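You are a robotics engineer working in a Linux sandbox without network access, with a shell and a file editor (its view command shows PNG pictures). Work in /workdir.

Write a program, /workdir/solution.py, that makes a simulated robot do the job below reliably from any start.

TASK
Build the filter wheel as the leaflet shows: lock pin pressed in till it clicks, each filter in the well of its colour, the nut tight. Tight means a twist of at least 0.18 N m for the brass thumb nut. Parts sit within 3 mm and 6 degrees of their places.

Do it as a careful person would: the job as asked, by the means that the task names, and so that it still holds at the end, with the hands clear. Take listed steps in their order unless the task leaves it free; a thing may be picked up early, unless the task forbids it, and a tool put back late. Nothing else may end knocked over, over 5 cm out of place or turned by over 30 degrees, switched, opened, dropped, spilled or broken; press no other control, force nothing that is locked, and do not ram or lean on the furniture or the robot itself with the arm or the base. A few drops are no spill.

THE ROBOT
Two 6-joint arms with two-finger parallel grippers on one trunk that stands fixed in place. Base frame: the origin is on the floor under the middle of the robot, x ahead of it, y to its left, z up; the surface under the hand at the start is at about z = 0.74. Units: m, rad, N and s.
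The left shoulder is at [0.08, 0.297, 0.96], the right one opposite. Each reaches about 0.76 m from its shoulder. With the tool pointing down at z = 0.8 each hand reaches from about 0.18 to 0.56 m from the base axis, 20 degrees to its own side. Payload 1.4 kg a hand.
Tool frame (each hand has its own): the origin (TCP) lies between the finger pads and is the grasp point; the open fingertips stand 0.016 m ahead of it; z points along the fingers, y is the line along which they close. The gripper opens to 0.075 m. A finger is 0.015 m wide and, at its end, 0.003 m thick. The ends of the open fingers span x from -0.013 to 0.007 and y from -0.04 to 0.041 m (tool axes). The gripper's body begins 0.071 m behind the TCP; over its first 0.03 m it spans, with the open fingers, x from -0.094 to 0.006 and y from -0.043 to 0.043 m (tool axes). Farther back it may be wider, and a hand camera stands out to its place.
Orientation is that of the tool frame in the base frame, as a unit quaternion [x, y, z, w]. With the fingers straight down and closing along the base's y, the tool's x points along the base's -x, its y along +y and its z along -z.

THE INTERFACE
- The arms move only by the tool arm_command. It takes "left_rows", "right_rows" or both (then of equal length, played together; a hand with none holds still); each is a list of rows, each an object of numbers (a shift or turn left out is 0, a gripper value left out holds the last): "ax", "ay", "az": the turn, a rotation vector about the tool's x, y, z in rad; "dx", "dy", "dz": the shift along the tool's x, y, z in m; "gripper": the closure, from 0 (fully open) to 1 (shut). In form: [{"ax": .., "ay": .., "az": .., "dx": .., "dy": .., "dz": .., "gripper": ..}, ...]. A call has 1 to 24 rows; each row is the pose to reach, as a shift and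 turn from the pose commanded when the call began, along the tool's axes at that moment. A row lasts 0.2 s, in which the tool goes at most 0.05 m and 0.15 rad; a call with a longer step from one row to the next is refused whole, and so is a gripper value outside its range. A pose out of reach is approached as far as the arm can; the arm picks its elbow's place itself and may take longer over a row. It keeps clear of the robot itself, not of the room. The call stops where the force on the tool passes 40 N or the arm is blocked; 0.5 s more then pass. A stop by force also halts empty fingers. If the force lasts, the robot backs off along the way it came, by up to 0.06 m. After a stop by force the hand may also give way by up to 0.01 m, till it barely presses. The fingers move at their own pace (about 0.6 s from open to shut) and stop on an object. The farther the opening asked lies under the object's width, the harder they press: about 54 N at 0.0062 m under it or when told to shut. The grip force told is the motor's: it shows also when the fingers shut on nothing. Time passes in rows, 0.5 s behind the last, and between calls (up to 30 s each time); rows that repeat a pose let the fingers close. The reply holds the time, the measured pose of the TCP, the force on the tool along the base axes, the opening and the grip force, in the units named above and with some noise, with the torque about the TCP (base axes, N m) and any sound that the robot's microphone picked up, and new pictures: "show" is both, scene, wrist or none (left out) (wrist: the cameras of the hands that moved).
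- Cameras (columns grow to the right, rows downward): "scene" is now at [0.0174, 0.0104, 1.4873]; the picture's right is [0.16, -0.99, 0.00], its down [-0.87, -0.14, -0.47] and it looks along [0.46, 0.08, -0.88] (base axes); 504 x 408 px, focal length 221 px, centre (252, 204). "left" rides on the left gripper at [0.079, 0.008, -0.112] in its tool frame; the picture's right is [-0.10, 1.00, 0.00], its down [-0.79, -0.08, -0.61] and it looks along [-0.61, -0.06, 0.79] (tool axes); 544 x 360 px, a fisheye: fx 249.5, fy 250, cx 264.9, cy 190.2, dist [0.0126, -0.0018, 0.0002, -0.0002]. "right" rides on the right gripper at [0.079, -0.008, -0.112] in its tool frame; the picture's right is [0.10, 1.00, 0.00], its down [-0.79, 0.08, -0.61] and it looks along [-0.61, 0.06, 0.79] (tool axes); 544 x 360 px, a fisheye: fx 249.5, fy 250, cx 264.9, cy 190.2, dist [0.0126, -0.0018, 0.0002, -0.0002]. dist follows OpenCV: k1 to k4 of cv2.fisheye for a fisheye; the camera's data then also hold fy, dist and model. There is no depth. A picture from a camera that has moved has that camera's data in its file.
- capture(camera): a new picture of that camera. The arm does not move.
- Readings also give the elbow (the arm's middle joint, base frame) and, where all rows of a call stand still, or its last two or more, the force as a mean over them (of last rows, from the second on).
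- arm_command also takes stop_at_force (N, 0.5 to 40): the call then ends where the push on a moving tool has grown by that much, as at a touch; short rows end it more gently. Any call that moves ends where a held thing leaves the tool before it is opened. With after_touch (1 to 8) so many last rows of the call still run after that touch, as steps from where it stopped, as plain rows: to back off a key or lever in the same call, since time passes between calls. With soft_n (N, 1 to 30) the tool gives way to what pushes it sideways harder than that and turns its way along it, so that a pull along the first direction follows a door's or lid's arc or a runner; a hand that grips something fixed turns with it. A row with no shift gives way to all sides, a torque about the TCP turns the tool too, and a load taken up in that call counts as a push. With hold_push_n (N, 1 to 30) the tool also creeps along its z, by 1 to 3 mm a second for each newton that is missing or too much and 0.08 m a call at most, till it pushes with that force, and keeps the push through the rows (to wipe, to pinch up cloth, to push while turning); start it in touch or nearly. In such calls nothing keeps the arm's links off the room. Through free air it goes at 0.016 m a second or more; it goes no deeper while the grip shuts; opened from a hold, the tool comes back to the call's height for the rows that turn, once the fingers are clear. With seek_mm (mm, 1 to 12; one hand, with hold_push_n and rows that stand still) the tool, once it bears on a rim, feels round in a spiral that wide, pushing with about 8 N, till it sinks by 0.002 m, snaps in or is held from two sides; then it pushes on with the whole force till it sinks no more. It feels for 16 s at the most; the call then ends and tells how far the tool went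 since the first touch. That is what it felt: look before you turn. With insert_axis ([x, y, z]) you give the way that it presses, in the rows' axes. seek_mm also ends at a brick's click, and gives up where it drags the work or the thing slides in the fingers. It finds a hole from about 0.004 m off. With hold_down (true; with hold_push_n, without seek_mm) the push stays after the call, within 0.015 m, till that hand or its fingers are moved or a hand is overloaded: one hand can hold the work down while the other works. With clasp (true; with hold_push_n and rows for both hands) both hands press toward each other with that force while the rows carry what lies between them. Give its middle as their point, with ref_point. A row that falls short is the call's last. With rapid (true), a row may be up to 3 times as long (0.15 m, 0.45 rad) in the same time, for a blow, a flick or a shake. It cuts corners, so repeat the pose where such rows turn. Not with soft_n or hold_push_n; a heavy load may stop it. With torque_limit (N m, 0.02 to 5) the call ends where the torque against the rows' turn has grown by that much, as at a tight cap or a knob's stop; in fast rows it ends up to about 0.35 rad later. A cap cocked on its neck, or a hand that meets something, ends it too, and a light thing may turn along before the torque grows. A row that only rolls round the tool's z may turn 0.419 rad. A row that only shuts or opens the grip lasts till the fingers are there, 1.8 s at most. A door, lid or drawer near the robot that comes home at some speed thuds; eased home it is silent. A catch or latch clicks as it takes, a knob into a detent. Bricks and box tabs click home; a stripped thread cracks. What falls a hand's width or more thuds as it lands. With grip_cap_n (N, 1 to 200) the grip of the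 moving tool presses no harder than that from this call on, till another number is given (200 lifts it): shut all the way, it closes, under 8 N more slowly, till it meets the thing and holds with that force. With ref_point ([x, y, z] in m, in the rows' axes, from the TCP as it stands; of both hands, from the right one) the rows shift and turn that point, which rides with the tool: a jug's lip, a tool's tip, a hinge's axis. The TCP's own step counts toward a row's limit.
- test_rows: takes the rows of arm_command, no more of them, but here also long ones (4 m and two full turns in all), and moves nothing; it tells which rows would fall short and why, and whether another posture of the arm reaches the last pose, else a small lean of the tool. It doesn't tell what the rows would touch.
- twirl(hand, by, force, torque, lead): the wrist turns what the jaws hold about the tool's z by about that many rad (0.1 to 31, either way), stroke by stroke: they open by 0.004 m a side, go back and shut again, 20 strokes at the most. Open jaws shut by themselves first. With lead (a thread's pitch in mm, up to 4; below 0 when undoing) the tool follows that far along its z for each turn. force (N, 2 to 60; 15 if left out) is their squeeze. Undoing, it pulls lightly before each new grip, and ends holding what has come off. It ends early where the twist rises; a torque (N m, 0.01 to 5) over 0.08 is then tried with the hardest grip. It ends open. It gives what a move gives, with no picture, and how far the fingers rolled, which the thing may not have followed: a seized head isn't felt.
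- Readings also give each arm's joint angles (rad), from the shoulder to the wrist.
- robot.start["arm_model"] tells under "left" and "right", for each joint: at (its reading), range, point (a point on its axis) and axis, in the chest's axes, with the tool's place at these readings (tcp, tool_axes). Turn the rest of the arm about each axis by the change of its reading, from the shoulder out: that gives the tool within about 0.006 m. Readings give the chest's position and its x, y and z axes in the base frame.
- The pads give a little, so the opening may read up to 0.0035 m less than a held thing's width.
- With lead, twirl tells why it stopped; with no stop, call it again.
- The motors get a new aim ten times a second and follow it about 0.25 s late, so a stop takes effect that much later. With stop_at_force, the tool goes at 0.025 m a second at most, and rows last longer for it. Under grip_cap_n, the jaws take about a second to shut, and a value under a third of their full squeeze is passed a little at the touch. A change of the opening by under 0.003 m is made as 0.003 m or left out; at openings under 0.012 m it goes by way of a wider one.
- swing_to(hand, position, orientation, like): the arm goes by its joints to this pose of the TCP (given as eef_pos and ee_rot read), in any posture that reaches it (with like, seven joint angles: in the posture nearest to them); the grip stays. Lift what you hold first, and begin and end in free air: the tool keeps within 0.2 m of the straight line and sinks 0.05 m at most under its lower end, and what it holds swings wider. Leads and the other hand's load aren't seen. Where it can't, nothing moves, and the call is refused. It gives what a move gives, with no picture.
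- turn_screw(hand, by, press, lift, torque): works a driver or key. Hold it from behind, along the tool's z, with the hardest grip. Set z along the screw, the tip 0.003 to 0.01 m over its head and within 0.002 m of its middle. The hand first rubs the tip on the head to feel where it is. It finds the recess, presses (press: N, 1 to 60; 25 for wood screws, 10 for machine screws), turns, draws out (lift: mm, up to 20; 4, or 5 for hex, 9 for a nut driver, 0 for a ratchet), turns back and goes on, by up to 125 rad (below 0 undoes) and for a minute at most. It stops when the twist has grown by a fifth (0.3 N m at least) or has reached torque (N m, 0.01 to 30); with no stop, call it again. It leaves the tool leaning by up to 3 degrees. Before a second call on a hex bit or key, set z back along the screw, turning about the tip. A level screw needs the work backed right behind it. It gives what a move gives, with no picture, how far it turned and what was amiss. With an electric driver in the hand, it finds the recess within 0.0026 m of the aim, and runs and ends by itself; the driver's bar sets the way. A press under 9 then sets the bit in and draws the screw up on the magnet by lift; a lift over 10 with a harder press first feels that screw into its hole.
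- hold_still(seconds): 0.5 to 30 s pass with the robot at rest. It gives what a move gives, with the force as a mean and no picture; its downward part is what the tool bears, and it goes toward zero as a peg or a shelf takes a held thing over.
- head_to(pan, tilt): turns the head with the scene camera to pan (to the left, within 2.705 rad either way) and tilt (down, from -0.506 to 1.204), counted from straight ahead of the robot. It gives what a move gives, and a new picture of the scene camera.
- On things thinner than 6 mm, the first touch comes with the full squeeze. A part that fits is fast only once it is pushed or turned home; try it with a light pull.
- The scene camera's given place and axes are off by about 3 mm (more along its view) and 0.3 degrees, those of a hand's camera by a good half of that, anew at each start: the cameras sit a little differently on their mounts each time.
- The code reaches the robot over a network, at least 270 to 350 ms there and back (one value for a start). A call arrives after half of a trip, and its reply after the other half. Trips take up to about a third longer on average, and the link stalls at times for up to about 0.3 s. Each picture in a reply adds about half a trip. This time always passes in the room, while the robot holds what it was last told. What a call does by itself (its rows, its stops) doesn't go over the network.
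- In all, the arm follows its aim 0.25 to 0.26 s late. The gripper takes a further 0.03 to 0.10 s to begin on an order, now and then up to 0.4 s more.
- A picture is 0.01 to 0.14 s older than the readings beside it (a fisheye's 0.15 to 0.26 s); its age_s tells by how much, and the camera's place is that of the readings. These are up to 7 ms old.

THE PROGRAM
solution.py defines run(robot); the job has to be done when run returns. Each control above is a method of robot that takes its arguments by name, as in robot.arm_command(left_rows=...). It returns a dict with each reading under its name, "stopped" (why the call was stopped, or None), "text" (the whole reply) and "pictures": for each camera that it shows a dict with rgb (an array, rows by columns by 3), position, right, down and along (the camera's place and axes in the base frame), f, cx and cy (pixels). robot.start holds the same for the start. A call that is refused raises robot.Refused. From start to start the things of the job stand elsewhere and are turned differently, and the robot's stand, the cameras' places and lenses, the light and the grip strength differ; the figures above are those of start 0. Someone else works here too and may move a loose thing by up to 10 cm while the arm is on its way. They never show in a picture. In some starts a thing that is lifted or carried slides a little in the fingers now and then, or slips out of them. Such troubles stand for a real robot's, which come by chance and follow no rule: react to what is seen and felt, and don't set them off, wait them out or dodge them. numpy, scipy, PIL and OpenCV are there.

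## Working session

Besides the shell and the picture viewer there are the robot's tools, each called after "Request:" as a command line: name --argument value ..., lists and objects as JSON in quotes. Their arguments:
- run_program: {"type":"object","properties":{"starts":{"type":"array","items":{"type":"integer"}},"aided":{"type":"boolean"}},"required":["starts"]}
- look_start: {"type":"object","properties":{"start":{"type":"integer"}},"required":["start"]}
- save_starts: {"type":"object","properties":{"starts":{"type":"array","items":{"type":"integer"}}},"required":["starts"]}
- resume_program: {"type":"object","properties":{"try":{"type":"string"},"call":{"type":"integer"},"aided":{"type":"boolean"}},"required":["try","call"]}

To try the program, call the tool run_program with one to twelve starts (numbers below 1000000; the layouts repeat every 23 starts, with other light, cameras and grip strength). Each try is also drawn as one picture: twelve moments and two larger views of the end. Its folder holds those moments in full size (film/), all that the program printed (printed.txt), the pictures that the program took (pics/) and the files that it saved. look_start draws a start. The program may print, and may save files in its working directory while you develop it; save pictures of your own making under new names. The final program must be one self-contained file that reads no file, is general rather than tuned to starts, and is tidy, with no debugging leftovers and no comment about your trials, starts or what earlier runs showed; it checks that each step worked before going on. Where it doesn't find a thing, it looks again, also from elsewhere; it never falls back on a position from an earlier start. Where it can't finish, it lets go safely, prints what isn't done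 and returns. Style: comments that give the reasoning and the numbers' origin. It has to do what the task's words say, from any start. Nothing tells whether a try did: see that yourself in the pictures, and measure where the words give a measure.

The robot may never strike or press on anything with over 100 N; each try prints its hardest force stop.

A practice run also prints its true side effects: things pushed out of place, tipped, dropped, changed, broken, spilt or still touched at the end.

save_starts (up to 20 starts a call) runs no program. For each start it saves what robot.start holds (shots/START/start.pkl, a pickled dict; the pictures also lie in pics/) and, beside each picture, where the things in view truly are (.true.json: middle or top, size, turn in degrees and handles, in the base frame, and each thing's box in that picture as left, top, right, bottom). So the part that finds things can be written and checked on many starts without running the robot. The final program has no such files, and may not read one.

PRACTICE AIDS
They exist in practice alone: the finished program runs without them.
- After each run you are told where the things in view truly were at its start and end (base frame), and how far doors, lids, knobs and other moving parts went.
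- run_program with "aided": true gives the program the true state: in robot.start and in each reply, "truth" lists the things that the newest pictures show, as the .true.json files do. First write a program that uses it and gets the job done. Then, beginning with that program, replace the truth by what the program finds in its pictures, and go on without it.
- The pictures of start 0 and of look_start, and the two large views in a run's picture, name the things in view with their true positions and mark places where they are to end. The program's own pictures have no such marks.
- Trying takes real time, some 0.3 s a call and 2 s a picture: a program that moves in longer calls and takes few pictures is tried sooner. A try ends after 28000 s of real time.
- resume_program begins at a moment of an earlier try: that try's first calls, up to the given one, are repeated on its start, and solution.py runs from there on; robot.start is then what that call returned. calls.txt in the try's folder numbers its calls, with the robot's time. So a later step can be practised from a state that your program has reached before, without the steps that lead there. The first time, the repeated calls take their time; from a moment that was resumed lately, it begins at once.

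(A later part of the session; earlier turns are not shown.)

```bash
cd /workdir && cat src/b_shapes.py; sed -n 1,250p src/c_vision.py
```

```text
# ---------------------------------------------------------------- shapes
#
# Sizes are in mm, each part with its origin in the middle of its underside. They are the
# parts' own, as measured with the hand cameras. Colours are linear RGB over the table's.

BLACK, GREY, STEEL = (0.05, 0.05, 0.05), (0.38, 0.4, 0.46), (1.3, 1.33, 1.4)
WHITE, BRASS, SLATE = (1.9, 1.95, 2.05), (0.6, 0.36, 0.04), (0.115, 0.125, 0.155)
GLOW, DARK = (1.7, 1.5, 0.7), (0.08, 0.08, 0.08)
TINTS = {'purple': (0.4, 0.13, 0.85), 'blue': (0.085, 0.31, 1.25), 'green': (0.07, 0.65, 0.19),
         'yellow': (1.6, 1.18, 0.06), 'orange': (1.6, 0.48, 0.07), 'red': (1.18, 0.08, 0.075)}
# In the hand's shadow these may be brighter or darker than the table: only their outlines tell.
PALE = ('diffuser', 'washer')
# The wells lie on a 52 mm circle, at these angles from the turret's tab.
WELLS = {name: polar(52 * MM, angle * DEG) for name, angle in
         dict(purple=210, blue=150, green=90, yellow=30, orange=330, red=270).items()}
WINDOW = np.array([0, -52, 38]) * MM
SOCKET = np.array([88, 0, 38]) * MM


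class Tube:
    """An upright cylinder, perhaps with holes (x, y, radius) right through it."""

    def __init__(self, colour, radius, low, high, at=(0, 0), bore=0, holes=(), bevel=0.0,
                 edges='top foot wall bore'):
        self.colour, self.edges = np.array(colour), edges.split()
        self.radius, self.low, self.high, self.bevel = np.array([radius, low, high, bevel]) * MM
        self.at, self.bore = np.array([*at[:2], 0]) * MM, bore * MM
        self.holes = [np.array(hole) * MM for hole in ([(*at[:2], bore)] if bore else holes)]
        self.middle = self.at + EZ * (self.low + self.high) / 2
        self.span = np.hypot(self.radius, (self.high - self.low) / 2)

    @staticmethod
    def chord(origin, rays, x, y, radius):
        """Where rays enter and leave an endless upright cylinder (NaN for a miss)."""
        offset, flat = origin[:2] - (x, y), rays[:, :2]
        a, b = np.sum(flat * flat, axis=1) + 1e-12, flat @ offset
        square = b * b - a * (offset @ offset - radius ** 2)
        root = np.sqrt(np.where(square > 0, square, np.nan))
        return (-b - root) / a, (-b + root) / a

    def hit(self, origin, rays):
        """Distance along each ray (inf for a miss) and the surface's normal there."""
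        faces = (np.array([[self.low], [self.high]]) - origin[2]) / (rays[:, 2] + 1e-12)
        enter, leave = self.chord(origin, rays, *self.at[:2], self.radius)
        near, far = np.maximum(enter, faces.min(0)), np.minimum(leave, faces.max(0))
        outward = (origin + near[:, None] * rays - self.at) * [1, 1, 0] / self.radius
        normals = np.where((near > enter)[:, None], -np.sign(rays[:, 2:]) * EZ, outward)
        for hole in self.holes:
            enter, leave = self.chord(origin, rays, *hole)
            inside = (enter < near) & (near < leave)
            near = np.where(inside, leave, near)
            normals[inside] = -0.8 * EZ     # little light gets into a hole
        return np.where((near < far) & (near > 0), near, np.inf), normals

    def curves(self, step):
        """Edges as (points, tangents, outward directions, radius of rounding)."""
        rims = (('top', self.radius - self.bevel, self.high - self.bevel, 1, 1, self.bevel),
                ('foot', self.radius - self.bevel, self.low + self.bevel, 1, -1, self.bevel),
                ('bore', self.bore, self.high, -1, 1, 0))
        for name, radius, z, out, up, rounding in rims:
            if name in self.edges and radius > 0:
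                count = int(np.clip(2 * np.pi * radius / step, 8, 80))
                angles = (np.arange(count) + 0.5) * 2 * np.pi / count
                radial = np.c_[np.cos(angles), np.sin(angles), 0 * angles]
                yield self.at + radius * radial + z * EZ, np.cross(EZ, radial), unit(out * radial + up * EZ), rounding
        if 'wall' in self.edges:
            for sense in (1, -1):
                yield line(self.at + (self.low + self.bevel) * EZ,
                           self.at + (self.high - self.bevel) * EZ, step, None, self.radius, sense)

    def gap(self, points):
        """Distance of points from the solid, holes not counted; negative inside."""
        out = np.linalg.norm((points - self.at)[:, :2], axis=1) - self.radius
        up = np.maximum(self.low - points[:, 2], points[:, 2] - self.high)
        return np.hypot(np.maximum(out, 0), np.maximum(up, 0)) + np.minimum(np.maximum(out, up), 0)


def line(a, b, step, outward, rounding, sense=1):
    count = int(np.clip(np.linalg.norm(b - a) / step, 1, 30))
    points = a + np.outer((np.arange(count) + 0.5) / count, b - a)
    tangents = np.tile(sense * unit(b - a), (count, 1))
    return points, tangents, None if outward is None else np.tile(outward, (count, 1)), rounding


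class Block:
    """A convex solid: all points with normal . point <= offset for each (normal, offset)."""

    def __init__(self, colour, planes, middle, span, lines=()):
        planes = np.array(planes, float)
        planes /= np.linalg.norm(planes[:, :3], axis=1, keepdims=True)
        self.colour, self.normals, self.offsets = np.array(colour), planes[:, :3], planes[:, 3] * MM
        self.middle, self.span, self.lines = np.array(middle) * MM, span * MM, lines

    def hit(self, origin, rays):
        slope = rays @ self.normals.T + 1e-12
        reach = (self.offsets - self.normals @ origin) / slope
        entries = np.where(slope < 0, reach, -np.inf)
        near, far = entries.max(1), np.where(slope > 0, reach, np.inf).min(1)
        return np.where((near < far) & (near > 0), near, np.inf), self.normals[entries.argmax(1)]

    def curves(self, step):
        for a, b, outward, rounding in self.lines:
            yield line(np.array(a) * MM, np.array(b) * MM, step, unit(np.array(outward, float)), rounding * MM)

    def gap(self, points):
        beyond = points @ self.normals.T - self.offsets
        return beyond.max(1)


def box(colour, low, high, rounding=None):
    """An upright box; with a radius of rounding its twelve edges can be fitted to a picture."""
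    low, high = np.array(low, float), np.array(high, float)
    middle, half, lines = (low + high) / 2, (high - low) / 2, []
    if rounding is not None:
        for axis, signs in itertools.product(range(3), itertools.product((-1, 1), repeat=2)):
            outward, along = np.insert(signs, axis, 0), np.eye(3)[axis] * (half[axis] - 2 * rounding)
            centre = middle + outward * (half - rounding)
            lines.append((centre - along, centre + along, outward, rounding))
    planes = np.vstack([np.c_[np.eye(3), high], -np.c_[np.eye(3), low]])
    return Block(colour, planes, middle, np.linalg.norm(half), lines)


def cell(tint):
    """A black ring with a coloured band, and glass at both ends."""
    return [Tube(BLACK, 15.95, 0, 14.8, bevel=0.3),
            Tube(tint, 15.96, 5, 10.8, edges='top'),
            Tube(tint, 13.05, -0.1, 15.1, edges='top foot')]


def leaflet():
    """An A3 sheet that leans back by 30 degrees, with its pictures as dark patches."""
    up, back = np.array([0.5, 0, 0.866]), np.array([0.866, 0, -0.5])

    def patch(shade, left, right, low, high, proud=0.3, deep=0):
        planes = [(*up, high), (*-up, -low), (*EY, -left), (*-EY, right), (*-back, proud), (*back, deep)]
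        middle = up * (low + high) / 2 - EY * (left + right) / 2
        return Block((shade,) * 3, planes, middle, np.hypot(right - left, high - low) / 2 + deep)

    return [patch(1.4, -212, 212, 0, 303, proud=0, deep=6),
            patch(0.2, -145, -60, 22, 72), patch(0.25, 62, 142, 9, 74),
            patch(0.5, -190, -120, 105, 148), patch(0.55, -102, 199, 92, 130),
            patch(0.15, -194, -117, 193, 237), patch(0.5, -93, 172, 190, 232),
            patch(0.6, -206, 0, 272, 292)]


SHAPES = {
    'floor': [box((np.nan,) * 3, (-1500, -1500, -2), (0, 1500, -1))],   # masks what lies off the table
    'leaflet': leaflet(),
    'lamp': [box(SLATE, (-100, -88, 1.4), (104, 88, 38), rounding=4),
             Tube(STEEL, 22.1, 38, 41, at=WINDOW / MM, bore=18.5, edges='top'),
             Tube(GLOW, 18.5, 38, 38.2, at=WINDOW / MM, edges=''),
             Tube(WHITE, 8.85, 38, 51, at=SOCKET / MM, bore=3.1, edges='top wall bore'),
             Tube(SLATE, 5, 38, 86, edges=''),
             Tube(GREY, 3, 86, 104, edges='')],
    'turret': [Tube(GREY, 78, 0.4, 4.2, holes=[(*well[:2] / MM, 14) for well in WELLS.values()],
                    edges='top foot'),
               Tube(GREY, 10.5, 0.4, 4.1, at=SOCKET / MM, bore=3.5, edges='top foot'),
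               Tube(GREY, 15, 4.2, 34, bore=5.5, edges='top wall bore'),
               *[Tube(TINTS[name], 20.4, 4.2, 9, at=well / MM, bore=16.5, edges='top foot bore')
                 for name, well in WELLS.items()]],
    'collar': [Tube(BRASS, 12, 0, 14, bore=5.5, bevel=0.3, edges='top foot wall')],
    'diffuser': [Tube(WHITE, 17.7, 0, 11.9, edges='top')],
    'pin': [Tube(TINTS['red'], 7, 14, 34, bevel=0.8), Tube(GREY, 2.5, 0, 14, edges='wall')],
    'holder': [Tube(SLATE, 24, 0, 2.5, edges='top foot'), Tube(SLATE, 20, 2.5, 20, bore=3.6, edges='top wall bore')],
    **{name: cell(tint) for name, tint in TINTS.items()},
    'keeper': [Tube(BLACK, 39.1, 0, 2, bore=15.5, edges='top foot'), Tube(BLACK, 19.5, 2, 14, bore=15.5)],
    'washer': [Tube(WHITE, 17.85, 0, 10, bore=3.4, edges='top bore')],
    'nut': [Tube(BRASS, 14.1, 4, 15, bore=3.1, bevel=0.3, edges='top wall bore'),
            Tube(BRASS, 8.5, 0, 4, bore=3.1, edges='')],
}

# Where test_rows says that a hand meets the robot's body, with 20 mm to spare.
TRUNK = box(DARK, (-300, -500, 0), (175, 500, 865))

# The diameter that the jaws take, and from where to where along the axis; how far above the part's
# underside the fingers must end, to clear the rims around its seat (mm); its weight (N).
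Grip = namedtuple('Grip', 'width low high clear weight')
GRIPS = {name: Grip(*np.array(sizes) * MM, weight) for name, (*sizes, weight) in dict(
    collar=(24, 0, 14, 2, 0.4), diffuser=(35.4, 0, 12, 4, 0.15), turret=(30, 4, 34, 12, 2.6),
    pin=(14, 14, 34, 17, 0.05), keeper=(39, 2, 14, 3.5, 0.2), washer=(35.7, 0, 10, 1, 0.25),
    nut=(28, 4, 15, 5, 0.6), **dict.fromkeys(TINTS, (32, 0, 15, 6, 0.35))).items()}
TWINS = [('collar', 'nut'), ('diffuser', 'washer'), tuple(TINTS)]     # parts of like shape


def waist(name):
    return (GRIPS[name].low + GRIPS[name].high) / 2 * EZ


def axis_of(yaw, tilt):
    return rot(yaw * EZ) @ rot(-tilt * EY) @ EZ


def underside(name, tilt):
    """How far a tilted part reaches below the middle of its gripped length."""
    return max(solid.radius * abs(np.sin(tilt)) + (waist(name)[2] - z) * np.cos(tilt)
               for solid in SHAPES[name] for z in (solid.low, solid.high))


def hand_shape(opening):
    """The two wedge fingers and the gripper's body, in the tool's axes."""
    solids, half = [], opening / 2 / MM
    for s in (-1, 1):
        common = [(1, 0, 0, 6.6), (0, -s, 0, -half), (0, 0, 1, 16.8), (0, 0, -1, 75),
                  (-1, 0, 0.895, 19.3), (0, s, 0, half + 24)]
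        corners = [(-34, 1.1, -16.5), (-6.9, -0.5, 13.8), (6, 0, 16.85), (6.6, 2.7, 17.1),
                   (6.65, 7.67, -11.2), (6.8, 20.4, -42)]
        corners = [(x, s * (half + y), z) for x, y, z in corners]
        outline = [(a, b, out, 0) for a, b, out in
                   zip(corners, corners[1:], [(0, -s, 0), (0, -s, 0), EZ, (0, s, 0), (0, s, 0)])]
        middle = (-30, s * (half + 10), -35)
        solids += [Block(DARK, common + [(0, s, 0.176, half + 5.7)], middle, 70, outline),
                   Block(DARK, common + [(0, s, 0.412, half + 3.1)], middle, 70)]
    # The body is marked as of unknown colour, which masks it in the pictures.
    return solids + [box((np.nan,) * 3, (-94, -max(half + 30, 55), -200), (9, max(half + 30, 55), -57))]


# ---------------------------------------------------------------- what is where
#
# One Kalman filter holds the errors of all poses: parts, cameras, and the arms' joints. The
# pictures then place the parts relative to the real fingers, whatever the motors read.

class Belief:
    def __init__(self):
        self.x, self.P = np.zeros(0), np.zeros((0, 0))

    def add(self, spread):
        slot = np.arange(len(spread)) + len(self.x)
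        self.x, self.P = np.pad(self.x, (0, len(slot))), np.pad(self.P, (0, len(slot)))
        self.loosen(slot, spread)
        return slot

    def loosen(self, slot, spread):
        self.P[slot, slot] += np.square(spread)

    def fade(self, slot, keep, spread):
        """Keep only a share of what is known about these errors."""
        self.x[slot] *= keep
        self.P[slot] *= np.reshape(keep, (-1, 1))
        self.P[:, slot] *= keep
        self.loosen(slot, np.sqrt(1 - np.square(keep)) * spread)

    def solve(self, prior, H, miss, weight):
        """One Gauss-Newton step on the measurements and the prior; gives the new covariance."""
        weighted = H.T * weight
        P = np.linalg.solve(np.eye(len(prior)) + self.P @ weighted @ H, self.P)
        self.x = prior + P @ (weighted @ (miss + H @ (self.x - prior)))
        return (P + P.T) / 2


def spreads(side, up, tilt, turn):
    """Standard deviations of a pose, from mm and degrees."""
    return np.array([side * MM, side * MM, up * MM, tilt * DEG, tilt * DEG, turn * DEG])


class Frame:
    """A pose relative to a parent frame (None: the base), with six errors in the belief."""

    def __init__(self, belief, parent, p, R, spread):
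        self.belief, self.slot = belief, belief.add(np.zeros(6))
        self.put(parent, p, R, spread)

    def put(self, parent, p, R, spread):
        self.parent, self.p, self.R = parent, np.array(p, float), R
        self.belief.fade(self.slot, np.zeros(6), spread)

    def local(self):
        error = self.belief.x[self.slot]
        return self.p + error[:3], rot(error[3:]) @ self.R

    def pose(self):
        p, R = self.local()
        if self.parent is None:
            return p, R
        origin, axes = self.parent.pose()
        return origin + axes @ p, axes @ R

    def point(self, offset):
        p, R = self.pose()
        return p + R @ offset

    def jacobian(self, at):
        """How each error shifts (rows 0-2) and turns (3-5) a point that rides on this frame."""
        if self.parent is None:
            J, axes = np.zeros((6, len(self.belief.x))), np.eye(3)
        else:
            J, axes = self.parent.jacobian(at), self.parent.pose()[1]
        J[:3, self.slot[:3]] = J[3:, self.slot[3:]] = axes
        J[:3, self.slot[3:]] = -skew(at - self.pose()[0]) @ axes
        return J

    def attach(self, parent, spread):
        """From now on ride on another frame, from the present pose and with what is known of it."""
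        (p, R), (origin, axes) = self.pose(), parent.pose()
        change = np.eye(len(self.belief.x))
        change[self.slot] = np.kron(np.eye(2), axes.T) @ (self.jacobian(p) - parent.jacobian(p))
        self.belief.P = change @ self.belief.P @ change.T
        self.belief.x[self.slot] = 0
        self.parent, self.p, self.R = parent, axes.T @ (p - origin), axes.T @ R
        self.belief.loosen(self.slot, spread)


class Body(Frame):
    """A part: a frame with a shape."""

    def __init__(self, belief, name):
        super().__init__(belief, None, np.zeros(3), np.eye(3), np.zeros(6))
        self.name, self.solids, self.known = name, SHAPES[name], False
        self.middle = self.solids[0].middle
        self.span = max(np.linalg.norm(s.middle - self.middle) + s.span for s in self.solids)
        self.loose = np.zeros(6)        # how it can get out of place where it is now


class Hand:
    """The true pose of a tool. The arm's mount is off a little, and each joint is off from its
    reading by a constant, by a sag that goes with its load, and by a rest that changes as the
    arm moves (play, mostly)."""

    OFFSET = np.array([12, 18, 18, 45, 30, 50]) * 1e-3      # the 2 to 6 degrees sit in the wrist
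    SAG = np.array([0, 0.4, 1.8, 8, 1, 0]) * 1e-3           # rad per N m of Chain.loads
    REST = np.array([2.5, 1.5, 2.5, 2.5, 1.5, 1.5]) * 1e-3
    name = 'hand'

    def __init__(self, belief, start, side):
        self.belief, self.side, self.chain = belief, side, Chain(start, side)
        self.slot = belief.add(np.r_[self.OFFSET, 0.5 * self.SAG + 5e-4, self.REST])
        self.mount = Frame(belief, None, self.chain.shoulder, np.eye(3),
                           np.array([10 * MM, 4 * MM, 4 * MM, 0.005, 0.015, 0]))
        # At the start the tool's pose is known from the arm's model, to more digits than it reads.
        self.q, self.push, picture = self.chain.home, np.zeros(6), start['pictures'][side]
        self.lens_at = self.chain.tool.T @ (picture['position'] - self.chain.tcp)
        self.lens_axes = self.chain.tool.T @ camera_axes(picture)
        self.camera = Frame(belief, self, self.lens_at, self.lens_axes, spreads(1.6, 1.8, 0.15, 0.15))
        self.middle, self.span = np.array([-0.02, 0, -0.03]), 0.2
        self.read(start)

    def read(self, reply, aim=None):
        # Angles and quaternion come rounded to about 0.1 degrees; a picture's axes are finer.
        picture = (reply.get('pictures') or {}).get(self.side)
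        angles = np.array(reply[self.side + '_joint angles'])[Chain.JOINTS]
        R = camera_axes(picture) @ self.lens_axes.T if picture else self.chain.forward(angles)[1]
        q = self.chain.inverse(np.array(reply[self.side + '_eef_pos']), R, bend=0)[0]
        keep = np.full(6, np.exp(-np.linalg.norm(q - self.q) / 1.0))
        keep[0] *= np.exp(-abs(q[0] - self.q[0]) / 0.01)    # the base joint has play both ways
        # What a joint lags behind its aim, beyond its friction, is a push, and that bends the arm too.
        lag = np.zeros(6) if aim is None else aim - q
        push = Chain.STIFF * (lag - np.clip(lag, -abs(Chain.STICK), abs(Chain.STICK)))
        self.belief.fade(self.slot[12:], keep * np.exp(-np.linalg.norm(push - self.push) / 5), self.REST)
        self.q, self.push, self.torque = q, push, self.chain.loads(q) - push
        self.opening = reply[self.side + '_opening']
        self.solids = hand_shape(self.opening)

    def error(self, torque):
        offset, sag, rest = self.belief.x[self.slot].reshape(3, 6)
        return offset + (self.SAG + sag) * torque + rest

    def pose_at(self, q, torque=None):
        p, R = self.chain.forward(q + self.error(self.chain.loads(q) if torque is None else torque))[:2]
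        origin, axes = self.mount.pose()
        return origin + axes @ (p - self.chain.shoulder), axes @ R

    def pose(self):
        return self.pose_at(self.q, self.torque)

    def joints_for(self, p, R):
        """The joint readings at which the tool truly has this pose, and their margin."""
        origin, axes = self.mount.pose()
        q, margin = self.chain.inverse(self.chain.shoulder + (p - origin) @ axes, axes.T @ R)
        q = q - self.error(self.chain.loads(q))
        return q, min(margin, np.min(q - self.chain.low), np.min(self.chain.high - q))

    def jacobian(self, at):
        joints = self.chain.forward(self.q + self.error(self.torque))[2]
        joints[:3] -= skew(at - self.pose()[0]) @ joints[3:]
        J = self.mount.jacobian(at)
        J[:, self.slot] = np.hstack([joints, joints * self.torque, joints])
        return J


def camera_axes(picture):
    axes = np.array([picture['right'], picture['down'], picture['along']], float).T
    return Rotation.from_matrix(axes).as_matrix()


def cast(scene, eye, rays):
    """Trace rays into a list of (body, place, axes): distance, colour, and index of the body."""
    depth, colour = np.full(len(rays), np.inf), np.ones((len(rays), 3))
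    owner = np.full(len(rays), -1)
    for k, (body, p, R) in enumerate(scene):
        origin, local = (eye - p) @ R, rays @ R
        if not passing(origin, local, body).size:
            continue
        for solid in body.solids:
            some = passing(origin, local, solid)
            if some.size:
                reach, normals = solid.hit(origin, local[some])
                first = reach < depth[some]
                some = some[first]
                depth[some], owner[some] = reach[first], k
                colour[some] = np.outer(np.interp(normals[first] @ R[2], (-1, 0, 1), (0.1, 0.35, 1)), solid.colour)
    return depth, colour, owner


def passing(origin, rays, thing):
    """Which rays pass through a thing's bounding sphere."""
    offset = thing.middle - origin
    square = offset @ offset - thing.span ** 2
    return np.flatnonzero(rays @ offset > (np.sqrt(square) if square > 0 else -np.inf))


def sample(image, pixels, how=cv2.INTER_LINEAR):
    return cv2.remap(image, pixels.astype(np.float32), None, how, borderMode=cv2.BORDER_REPLICATE)


def blur(image, sigma):
    return cv2.GaussianBlur(image, (0, 0), sigma)


def features(colour):
    """Log brightness and two log colour ratios: a shadow or a colour cast only shifts them."""
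    mix = np.array([[1, 1, 1], [2.5, -2.5, 0], [1.25, 1.25, -2.5]]).T / 3
    floor = 0.05 + 0.08 * colour.max(-1, keepdims=True)
    return (np.log(colour + floor) @ mix).astype(np.float32)


def outlines(image):
    """The direction of each edge as a doubled angle, of a length that goes to 1 with its contrast.
    Metal may be brighter or darker than what is behind it; this is the same either way."""
    slopes = (cv2.Sobel(image, cv2.CV_32F, *order, scale=1 / 8) for order in ((1, 0), (0, 1)))
    gx, gy = (slope - blur(slope, 2) for slope in slopes)       # a shadow's even slope is no edge
    xx, yy, xy = (blur(np.sum(term, axis=2), 0.7) for term in (gx * gx, gy * gy, gx * gy))
    return np.dstack([xx - yy, 2 * xy]) / (xx + yy + 0.025 ** 2)[..., None]


class View:
    """A picture, and the frame of the camera that took it."""

    def __init__(self, picture, camera):
        self.camera, self.lens = camera, Lens(picture)
        # Blur mixes light, not its code, so edges are measured in linear light.
        light = (np.asarray(picture['rgb'], np.float32) / 255) ** 2.2
        self.size = np.array(light.shape[1::-1])
        # The table is the largest bright surface; its colour serves as white.
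        flat = light[::4, ::4].reshape(-1, 3)
        ranked = flat[np.argsort(flat.sum(1))]
        white = np.median(ranked[int(0.7 * len(flat)):int(0.95 * len(flat))], axis=0)
        self.light = light / white
        self.features = features(self.light)

    def project(self, points):
        p, R = self.camera.pose()
        return self.lens.project((points - p) @ R)

    def rays(self, pixels):
        return self.lens.rays(pixels) @ self.camera.pose()[1].T

    def inside(self, pixels):
        ok = np.all((pixels > 3) & (pixels < self.size - 4), axis=-1)
        if self.lens.bend is not None:      # the fisheye's corners are black
            ok &= np.linalg.norm(pixels - self.lens.centre, axis=-1) < 258
        return ok

    def slopes(self, points):
        """Pixels per metre at these points: one 2 x 3 matrix each."""
        moved = self.project(points[:, None] + np.vstack([np.zeros(3), 1e-5 * np.eye(3)]))
        return (moved[:, 1:] - moved[:, :1]).transpose(0, 2, 1) / 1e-5
```

```bash
cd /workdir && sed -n 250,700p src/c_vision.py
```

```text
        return (moved[:, 1:] - moved[:, :1]).transpose(0, 2, 1) / 1e-5

    def sensitivity(self, body, points, slopes):
        """How the belief's errors move points of a body along directions of the picture."""
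        origin = body.pose()[0]
        relative = body.jacobian(origin) - self.camera.jacobian(origin)
        return np.hstack([slopes, np.cross(points - origin, slopes)]) @ relative

    def template(self, scene, k, absent=False):
        """Render the scene's k-th body, and what rides on it, with a rim of its surroundings;
        or, if absent, the same patch without it.

        Gives the pixel grid, features, weights, and the share of the body that can be seen."""
        body, p, R = scene[k]
        eye = self.camera.pose()[0]
        ring = np.array([polar(1.15 * body.span, angle * DEG) for angle in range(15, 360, 30)])
        middle = p + R @ body.middle
        toward = unit(middle - eye)
        across = unit(np.cross(toward, self.camera.pose()[1][:, 0]))
        outline = self.project(middle + ring[:, :2] @ [across, np.cross(toward, across)])
        low, high = np.maximum(outline.min(0) - 3, -30), np.minimum(outline.max(0) + 3, self.size + 30)
        if np.any(high - low < 6) or toward @ self.camera.pose()[1][:, 2] < 0:
            return None
        step = max(1, int(np.ceil(max(high - low) / 64)))
        grid = np.stack(np.meshgrid(*[np.arange(int(a), b, step) for a, b in zip(low, high)]), -1)
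        rays = self.rays(grid.reshape(-1, 2))
        _, colour, owner = cast(scene, eye, rays)
        owner = owner.reshape(grid.shape[:2])
        usable = self.inside(grid) & ~np.isnan(colour[:, 0]).reshape(owner.shape)
        riders = [i for i, thing in enumerate(scene) if i == k or getattr(thing[0], 'parent', None) is body]
        own = np.isin(owner, riders) & usable
        whole = np.sum(cast(scene[k:k + 1], eye, rays)[2] == 0)
        if own.sum() < 12:
            return None
        rim = 2 * int(np.clip(0.15 * np.sqrt(own.sum()), 2, 4)) + 1
        weight = cv2.dilate(own.astype(np.uint8), np.ones((rim, rim))) * usable
        hand = np.isin(owner, [i for i, thing in enumerate(scene) if thing[0].name == 'hand'])
        weight *= 1 - cv2.dilate(hand.astype(np.uint8), np.ones((3, 3)))
        if absent:
            colour = cast([thing for i, thing in enumerate(scene) if i not in riders], eye, rays)[1]
        looks = features(blur(np.nan_to_num(colour, nan=0.1).reshape(*owner.shape, 3), 0.7))
        return grid, looks, weight.astype(np.float32), own.sum() / whole

    def evidence(self, scene, k):
        """Other things may look like the k-th body: only what it explains beyond them counts."""
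        drawn = [self.template(scene, k, absent) for absent in (False, True)]
        present, absent = (self.match(*d[:3], 2)[0].max() if d else 0 for d in drawn)
        return present - max(absent, 0) ** 2

    def match(self, grid, looks, weight, reach, shaded=True):
        """Agreement (-1 to 1) of a template with the picture, for each shift up to reach px."""
        step = grid[0, 1, 0] - grid[0, 0, 0]
        count = int(np.ceil(reach / step))
        spans = [grid[0, 0, i] + step * np.arange(-count, grid.shape[1 - i] + count) for i in (0, 1)]
        patch = sample(blur(self.features, 0.4 * step) if step > 1 else self.features,
                       np.stack(np.meshgrid(*spans), -1))
        weight = weight / (weight.sum() + 1e-6)

        def mean(image, kernel=weight):
            return cv2.matchTemplate(image, kernel, cv2.TM_CCORR)

        def likeness(seen, drawn, level=0.0):
            power = mean(np.sum(seen ** 2, axis=2)) - level + np.sum(weight * np.sum(drawn ** 2, axis=2))
            return 2 * mean(seen, drawn * weight[..., None]) / (power + 1e-3)

        lines = outlines(looks)
        agreement = likeness(outlines(patch), lines * np.linalg.norm(lines, axis=2, keepdims=True))
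        if shaded:
            level = sum(mean(plane) ** 2 for plane in cv2.split(patch))
            agreement = (2 * agreement + likeness(patch, looks - np.tensordot(weight, looks, 2), level)) / 3
        shifts = step * np.arange(-count, count + 1)
        return agreement, np.stack(np.meshgrid(shifts, shifts), -1)

    def edges(self, scene, k):
        """Points on the visible edges of the scene's k-th body, in its own axes, with their
        tangents and the step in colour to be expected across them."""
        body, p, R = scene[k]
        eye = self.camera.pose()[0]
        origin = (eye - p) @ R
        pixel = max(np.linalg.norm(body.middle - origin), 0.12) / self.lens.f[0]
        found = []
        for solid in body.solids:
            for points, tangents, outward, rounding in solid.curves(4 * pixel):
                sight = unit(points - origin)
                side = unit(np.cross(sight, tangents))
                if outward is None:     # a wall's outline: where the line of sight grazes it
                    back = rounding / np.linalg.norm(np.cross(points - origin, tangents), axis=1)[:, None]
                    side = side * np.sqrt(np.maximum(1 - back ** 2, 0)) - back * np.cross(tangents, side)
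                else:                   # a rounded edge: its outline if it has one, else its middle
                    facing = np.sum(side * outward, axis=1, keepdims=True)
                    side = np.where(np.abs(facing) > 0.7, side * np.sign(facing), outward)
                slack = np.full((len(points), 1), 0 if outward is None else rounding)
                found.append(np.hstack([points + rounding * side, tangents, slack]))
        points, tangents, slack = np.split(np.vstack(found), [3, 6], axis=1)
        world = p + points @ R.T
        pixels, normals, _ = self.across(world, tangents @ R.T)
        aside = normals * (1.2 + 0.5 * slack / pixel)
        depth, colour, _ = cast(scene, eye, self.rays(np.vstack([pixels, pixels - aside, pixels + aside])))
        _, before, after = np.split(colour, 3)
        contrast = np.linalg.norm(np.sqrt(after) - np.sqrt(before), axis=1)
        keep = depth[:len(points)] > np.linalg.norm(world - eye, axis=1) - 1.5 * MM - 1.5 * slack[:, 0]
        keep &= self.inside(pixels) & (contrast > 0.2)
        return points[keep], tangents[keep], unit(after - before)[keep]

    def across(self, points, tangents):
        """Pixels of edge points, the edge's normals there, and pixels per metre along those."""
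        slopes = self.slopes(points)
        normals = unit(np.einsum('nij,nj->ni', slopes, tangents))[:, ::-1] * [-1, 1]
        return self.project(points), normals, np.einsum('ni,nij->nj', normals, slopes)

    def measure(self, body, points, tangents, steps, reach):
        """Find the edges within reach px: sensitivities, misses in px, and trust (0 to 1)."""
        p, R = body.pose()
        world = p + points @ R.T
        pixels, normals, slopes = self.across(world, tangents @ R.T)
        offsets = np.arange(-reach - 1, reach + 1.01, 0.25)
        track = pixels[:, None] + offsets[:, None] * normals[:, None]
        along = (normals[:, ::-1] * [-1, 1])[:, None]
        profile = sum(sample(self.light, track + k * along, cv2.INTER_CUBIC) for k in (-1, 0, 1)) / 3
        rise = np.einsum('nsc,nc->ns', profile[:, 4:] - profile[:, :-4], steps)
        if body.name == 'washer':       # bright steel, or dull grey
            rise = np.abs(rise)
        before, peak, after = rise[:, :-2], rise[:, 1:-1], rise[:, 2:]
        offsets = offsets[3:-3]
        score = np.where((peak >= before) & (peak > after), peak, 0) * np.exp(-(offsets / reach) ** 2)
        best = np.arange(len(points)), score.argmax(1)
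        a, b, c = before[best], peak[best], after[best]
        miss = offsets[best[1]] + 0.125 * np.clip((a - c) / (a - 2 * b + c - 1e-9), -1, 1)
        if body.span < 0.06:    # blur would pass for a change of size, so its distance is left alone
            sight = unit(p + R @ body.middle - self.camera.pose()[0])
            slopes = slopes - np.outer(slopes @ sight, sight)
        # Grain grows about as the root of the brightness.
        strength = np.maximum(b, 0) * (score[best] > 0) / np.sqrt(np.abs(profile).mean((1, 2)) + 0.02)
        return self.sensitivity(body, world, slopes), miss, np.clip(strength / 0.25 - 0.2, 0, 1)


Find = namedtuple('Find', 'score place yaw tilt')


class World:
    """The parts, the hands and the cameras, as far as the pictures have shown them."""

    def __init__(self, start):
        self.belief = Belief()
        self.table = Frame(self.belief, None, TABLE * EZ, np.eye(3), spreads(0, 2, 0, 0))
        self.head = Frame(self.belief, None, np.zeros(3), np.eye(3), np.zeros(6))
        self.hands = {side: Hand(self.belief, start, side) for side in ('left', 'right')}
        self.parts = {name: Body(self.belief, name) for name in SHAPES}

    def head_view(self, picture):
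        self.head.put(None, picture['position'], camera_axes(picture), spreads(3, 4, 0.3, 0.3))
        return View(picture, self.head)

    def scene(self, view=None):
        things = [part for part in self.parts.values() if part.known]
        if view is not None and view.camera.parent is not None:
            things.append(view.camera.parent)
        return [(thing, *thing.pose()) for thing in things]

    @staticmethod
    def resting(name, place, yaw, tilt):
        """A part's pose over the table, when it rests on a level surface at this place."""
        R = rot(yaw * EZ) @ rot(-tilt * EY)
        return (place + underside(name, tilt) * EZ - R @ waist(name) if tilt else place), R

    def lay(self, part, place, yaw, tilt=0.0):
        """Take it that a part rests there. On top of other things it may well be askew."""
        part.loose = spreads(10, 0.1, 0.1, 10) if place[2] == 0 else spreads(6, 5, 12, 12)
        part.put(self.table, *self.resting(part.name, place, yaw, tilt), part.loose)
        part.known = True

    def grasp(self, part, hand):
        """Shut jaws have centred the part and squared its axis; it may yet pivot or slide in them."""
        part.attach(hand, np.array([0.4 * MM, 2 * MM, 0.4 * MM, 2 * DEG, 1 * DEG, 2 * DEG]))
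        part.loose = np.array([3 * MM, 0.3 * MM, 3 * MM, 1 * DEG, 8 * DEG, 1 * DEG])
        p, R = part.local()
        lever, H = R @ waist(part.name), np.zeros((2, len(self.belief.x)))
        H[:, part.slot] = np.r_[EY, np.cross(lever, EY)], np.r_[0 * EY, np.cross(R[:, 2], EY)]
        miss = -np.array([p[1] + lever[1], R[1, 2]])
        self.belief.P = self.belief.solve(self.belief.x.copy(), H, miss, np.array([0.2 * MM, 0.5 * DEG]) ** -2)

    def candidates(self, view, part, low, high, tilt=0.0, level=0.0):
        """Search a rectangle for a part resting at a level over the table: a list of Finds."""
        eye, top = view.camera.pose()[0], self.table.pose()[0]
        p, R = self.resting(part.name, level * EZ, 0, tilt)
        height = top[2] + (level if part.name == 'leaflet' else (p + R @ part.middle)[2])
        turns = part.name in ('lamp', 'turret') or np.sin(tilt) > 0.5
        yaws = (np.arange(-18, 19, 3) if part.name == 'leaflet' else np.arange(0, 360, 10 if turns else 360)) * DEG
        around = [thing for thing in self.scene(view) if thing[0] is not part and thing[0] not in self.riders(part)]

        def staged(place, yaw, others=()):
            p, R = self.resting(part.name, np.r_[place[:2], level], yaw, tilt)
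            riders = [(body, p + top + R @ body.local()[0], R @ body.local()[1]) for body in self.riders(part)]
            return [(part, p + top, R), *riders, *(around if level else others)]

        def free(place):
            return self.room(np.r_[place[:2], height][None], part, *self.riders(part))[0]

        def peaks(place, drawn, reach, count):
            agreement, shifts = view.match(*drawn[:3], reach)
            tops = (agreement == cv2.dilate(agreement, np.ones((5, 5)))) & (agreement > 0.25)
            order = np.argsort(-agreement[tops])[:count]
            rays = view.rays(view.project(np.array([*place[:2], height])) + shifts[tops][order])
            return zip(agreement[tops][order], eye + rays * (height - eye[2]) / rays[:, 2:])

        # A part looks much the same over a tile that is a quarter of its distance wide.
        tile = 0.25 * np.linalg.norm(np.r_[(low + high) / 2, height] - eye)
        counts = np.ceil((high - low) / tile).astype(int)
        rough = []
        for index in np.ndindex(*counts):
            place = low + (np.array(index) + 0.5) * (high - low) / counts
            drawn = [d for d in (view.template(staged(place, yaw), 0) for yaw in yaws[::3]) if d is not None]
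            drawn = [d for d in drawn if d[0].shape == drawn[0][0].shape]
            if drawn:
                blend = drawn[0][0], np.mean([d[1] for d in drawn], 0), np.max([d[2] for d in drawn], 0)
                scale = np.abs(view.slopes(np.array([[*place, height]]))[0, :, :2]).sum(1).max()
                rough += [(score, spot) for score, spot in peaks(place, blend, 0.55 * tile * scale, 3)
                          if np.all((spot[:2] > low) & (spot[:2] < high))]
        found, tried = [], []
        for _, spot in sorted(rough, key=lambda entry: -entry[0]):
            fresh = all(np.linalg.norm(spot - old) > min(part.span, 0.06) for old in tried)
            if len(tried) < (4 if part.span > 0.06 else 8) and fresh and free(spot) > 0:
                tried.append(spot)
                drawn = [(view.template(staged(spot, yaw, around), 0), yaw) for yaw in yaws]
                fits = [Find(score, np.r_[place[:2], level], yaw, tilt) for d, yaw in drawn if d and d[3] > 0.4
                        for score, place in peaks(spot, d, 0.12 * np.ptp(d[0][0, :, 0]) + 2, 1)]
                if fits:
                    best = max(fits, key=lambda fit: fit.score)
                    found.append(best._replace(score=view.evidence(staged(best.place, best.yaw, around), 0)))
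        # It has to lie clear of the other things, and on top of something.
        return sorted((find for find in found if free(find.place) > 2 * MM
                       and (not level or self.room((find.place + top)[None], part)[0] < 8 * MM)),
                      key=lambda find: -find.score)

    def riders(self, part):
        return [body for body in self.parts.values() if body.parent is part and body.known]

    def search(self, view, part, centre, reach):
        """Look for a part around a point, also fallen over or lying on the lamp; best Find first."""
        tilts = dict(lamp=[0], turret=[0], keeper=[0], pin=[90], nut=[0, 90, 180]).get(part.name, [0, 90])
        lamp, places = self.parts['lamp'], [(0.0, centre[:2] - reach, centre[:2] + reach)]
        if lamp.known and part is not lamp:
            low = np.maximum(centre[:2] - reach, lamp.pose()[0][:2] - 0.11)
            high = np.minimum(centre[:2] + reach, lamp.pose()[0][:2] + 0.11)
            levels = [38 * MM] + [level for name, level in (('turret', 59 * MM), ('keeper', 74 * MM))
                                  if self.parts[name].parent is lamp]
            places += [(level, low, high) for level in levels if np.all(high > low)]
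        return sorted((find for (level, low, high), tilt in itertools.product(places, tilts)
                       for find in self.candidates(view, part, low, high, tilt * DEG, level)),
                      key=lambda find: -find.score)

    def shows(self, view, part):
        """How strongly (up to 1) a picture shows the part where it is believed to be."""
        scene = self.scene(view)
        return view.evidence(scene, [thing[0] for thing in scene].index(part))

    def identify(self, view, part):
        """Which loose part this is: cells differ in colour, the washer from the diffuser by its bore."""
        names = [name for name in next((group for group in TWINS if part.name in group), [part.name])
                 if name == part.name or self.parts[name].parent is not self.parts['lamp']]
        scene = self.scene(view)
        drawn = view.template(scene, [thing[0] for thing in scene].index(part))
        if drawn and part.name in TINTS:
            chroma = np.linalg.norm(drawn[1][..., 1:], axis=2) * drawn[2]
            hue = np.median(sample(view.features, drawn[0])[chroma > 0.8 * chroma.max(), 1:], axis=0)
            return max(names, key=lambda name: unit(features(np.array(TINTS[name]))[1:]) @ hue)
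        if drawn and 'washer' in names and len(names) > 1 and abs(part.pose()[1][2, 2]) > 0.9:
            face = crown(part) + np.stack(np.meshgrid(np.arange(-12, 13), np.arange(-12, 13), 0), -1)[:, :, 0] * MM
            shade = blur(sample(view.features, view.project(face))[..., 0], 1)
            pit = cv2.morphologyEx(shade, cv2.MORPH_BLACKHAT, np.ones((11, 11)))[7:-7, 7:-7].max()
            return 'washer' if pit > 0.4 else 'diffuser'
        return part.name

    def exchange(self, part, twin):
        """Two parts have been taken for each other."""
        for field in ('slot', 'parent', 'p', 'R', 'known', 'loose'):
            mine, theirs = getattr(part, field), getattr(twin, field)
            setattr(part, field, theirs)
            setattr(twin, field, mine)

    def face_pin(self, view):
        """The pin's head looks alike both ways round; turn it to where the shaft's streaks show."""
        pin = self.parts['pin']
        middle, axis = pin.point(waist('pin')), pin.pose()[1][:, 2]
        across = unit(np.cross(axis, middle - view.camera.pose()[0]))
        along, aside = np.meshgrid(np.linspace(13, 21, 9) * MM, np.linspace(-5, 5, 21) * MM)

        def streaks(way):
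            pixels = view.project(middle + along[..., None] * way + aside[..., None] * across)
            steps = np.diff(np.median(sample(view.features, pixels)[..., 0], axis=1))
            return np.abs(steps).sum() - abs(steps.sum())       # a plain edge counts for nothing

        if streaks(axis) > streaks(-axis):
            p, R = pin.local()
            pin.put(pin.parent, p + 2 * R @ waist('pin'), R @ rot(np.pi * EX), spreads(1, 1, 1, 3))

    def find_table_edge(self, view):
        """The table's front edge is the step from dark to bright that runs along the base's y."""
        x, y = np.meshgrid(np.arange(0.12, 0.5, 0.002), np.arange(-0.25, 0.45, 0.01))
        ground = sample(view.light, view.project(np.dstack([x, y, np.full_like(x, TABLE)])))
        profile = np.median(np.minimum(ground.mean(2), 1.0), axis=0)
        edge = x[0, 2 + np.argmax(profile[4:] - profile[:-4])]
        self.lay(self.parts['floor'], np.array([edge + 5 * MM, 0, 0]), 0)

    def survey(self, view):
        """Find the parts not yet known anywhere within the arms' reach."""
        if not self.parts['floor'].known:
            self.find_table_edge(view)
        low, high = np.array([self.parts['floor'].p[0] - 0.01, -0.5]), np.array([0.85, 0.75])
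        for name in ('lamp', 'turret', 'leaflet'):
            part = self.parts[name]
            found = [] if part.known else self.candidates(view, part, low, high)
            if found and found[0].score > (0.25 if name == 'leaflet' else 0.45):
                self.lay(part, *found[0][1:])
        # The pin is the least striking: it is looked for once the others' spots are taken.
        small = [part for part in self.parts.values() if not part.known and part.span < 0.06]
        self.share_out(view, [part for part in small if part.name != 'pin'], low, high)
        self.share_out(view, [part for part in small if not part.known], low, high)
        self.observe(view)
        for part in small:
            if part.known and part.name in TINTS:
                self.exchange(part, self.parts[self.identify(view, part)])

    def share_out(self, view, wanted, low, high):
        """The small parts resemble each other, so the spots found are assigned to them as a whole."""
        spots, offers = [], {}
        for i, part in enumerate(wanted):
            for find in self.candidates(view, part, low, high, 90 * DEG * (part.name == 'pin')):
                if find.score > 0.45:
                    near = [j for j, spot in enumerate(spots) if np.linalg.norm(spot - find.place) < 16 * MM]
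                    spots += [] if near else [find.place]
                    offers.setdefault((i, near[0] if near else len(spots) - 1), find)
        worth = np.zeros((len(wanted), len(spots)))
        for pair, find in offers.items():
            worth[pair] = find.score ** 3
        for pair in zip(*linear_sum_assignment(-worth)):
            if pair in offers:
                self.lay(wanted[pair[0]], *offers[pair][1:])

    def room(self, points, *apart):
        """How far each point is from the nearest known thing, those named left out."""
        room = np.full(len(points), np.inf)
        centre = points.mean(0)
        extent = np.linalg.norm(points - centre, axis=1).max()
        for body, p, R in self.scene():
            near = np.linalg.norm(p + R @ body.middle - centre) < body.span + extent + 0.05
            if near and body not in apart and body.name != 'floor':
                local = (points - p) @ R
                room = np.minimum(room, np.min([solid.gap(local) for solid in body.solids], axis=0))
        return room

    def clearance(self, p, R, spheres, *apart):
        """Least distance of spheres on a tool with this pose from the robot, the table and the things."""
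        points = p + spheres[:, :3] @ R.T
        room = [self.room(points, *apart), TRUNK.gap(points), points[:, 2] - self.table.pose()[0][2]]
        return np.min(room - spheres[:, 3])

    def spot(self, view, scene, k):
        """Match the scene's k-th body near its place. Gives the agreement, the sensitivities of
        its place in the picture, its miss there, and that miss's spread in px; or None."""
        body, p, R = scene[k]
        drawn = view.template(scene, k)
        if drawn is None or drawn[3] < 0.3:
            return None
        centre = (p + R @ body.middle)[None]
        H = view.sensitivity(body, np.repeat(centre, 2, 0), view.slopes(centre)[0])
        doubt = 3 * np.sqrt(np.linalg.eigvalsh(H @ self.belief.P @ H.T)[-1]) + 4
        reach = min(doubt + 0.5 * np.linalg.norm(H[:, body.slot] * body.loose), 70)
        agreement, shifts = view.match(*drawn[:3], reach, shaded=body.name not in PALE)
        # Things mostly stay put: a match far from the expected place has to be clearly better.
        merit = agreement + 0.1 * np.exp(-np.sum(shifts ** 2, axis=2) / doubt ** 2)
        best = np.unravel_index(merit.argmax(), merit.shape)
        step = shifts[0, 1, 0] - shifts[0, 0, 0]
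        return agreement[best], H, shifts[best], 0.6 * step + 0.1 * np.linalg.norm(shifts[best]) + 0.3

    def observe(self, view):
        """Bring the belief into line with a picture.

        Gives each part's agreement with it, for the parts that should be in plain view."""
        belief, scene = self.belief, self.scene(view)
        agreements, spotted = {}, {}
        for k, (body, _, _) in enumerate(scene):
            found = None if body.name in ('hand', 'floor', 'leaflet') else self.spot(view, scene, k)
            if found:
                agreements[body.name] = found[0]
                if found[0] > (0.65 if body.parent is view.camera.parent else 0.5):
                    spotted[body] = found[1:]
        self.sort_out(spotted)
        prior = belief.x.copy()
        if spotted:
            H, miss, sigma = (np.concatenate([entry[i] * np.ones((2, 1) if i == 0 else 2)
                                              for entry in spotted.values()]) for i in range(3))
            belief.solve(prior, H, miss, sigma ** -2.0)
        hand = view.camera.parent
        bodies = list(spotted) + [body for body, _, _ in scene if hand in (body, getattr(body, 'parent', 0))]
        P = belief.P
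        for reaches in ((6, 4.5), (3.5, 2.5), (2, 1.5)):
            scene, rims = self.scene(view), {}
            for k, (body, _, _) in enumerate(scene):
                if body in bodies:
                    outline = view.edges(scene, k)
                    if len(outline[0]) >= 6:
                        rims[body] = outline
            for reach in reaches if rims else ():
                rows = []
                for body, outline in rims.items():
                    H, miss, trust = view.measure(body, *outline, reach)
                    # The errors along one outline hang together: it counts as 12 to 30 points.
                    share = min(1, (30 if body.span > 0.06 else 12) / len(miss))
                    rows.append((H, miss, share * trust / (0.3 ** 2 + (0.9 * miss / reach) ** 2)))
                P = belief.solve(prior, *map(np.concatenate, zip(*rows)))
        belief.P = P
        return agreements

    def sort_out(self, spotted):
        """A part found where the others don't allow it has been moved: free its place."""
        freed = []
        while spotted:
            bodies = list(spotted)
            H = np.vstack([spotted[body][0] for body in bodies])
            miss = np.concatenate([spotted[body][1] for body in bodies])
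            noise = np.repeat([spotted[body][2] ** 2 for body in bodies], 2)
            inverse = np.linalg.inv(H @ self.belief.P @ H.T + np.diag(noise))
            pull = (inverse @ miss).reshape(-1, 2)
            odd = [v @ np.linalg.solve(inverse[2 * i:2 * i + 2, 2 * i:2 * i + 2], v) for i, v in enumerate(pull)]
            if max(odd) < 11:       # chi-square with two degrees of freedom, 99.6 %
                return
            body = bodies[int(np.argmax(odd))]
            if body in freed:
                del spotted[body]
            else:
                freed.append(body)
                self.belief.loosen(body.slot, body.loose)
```

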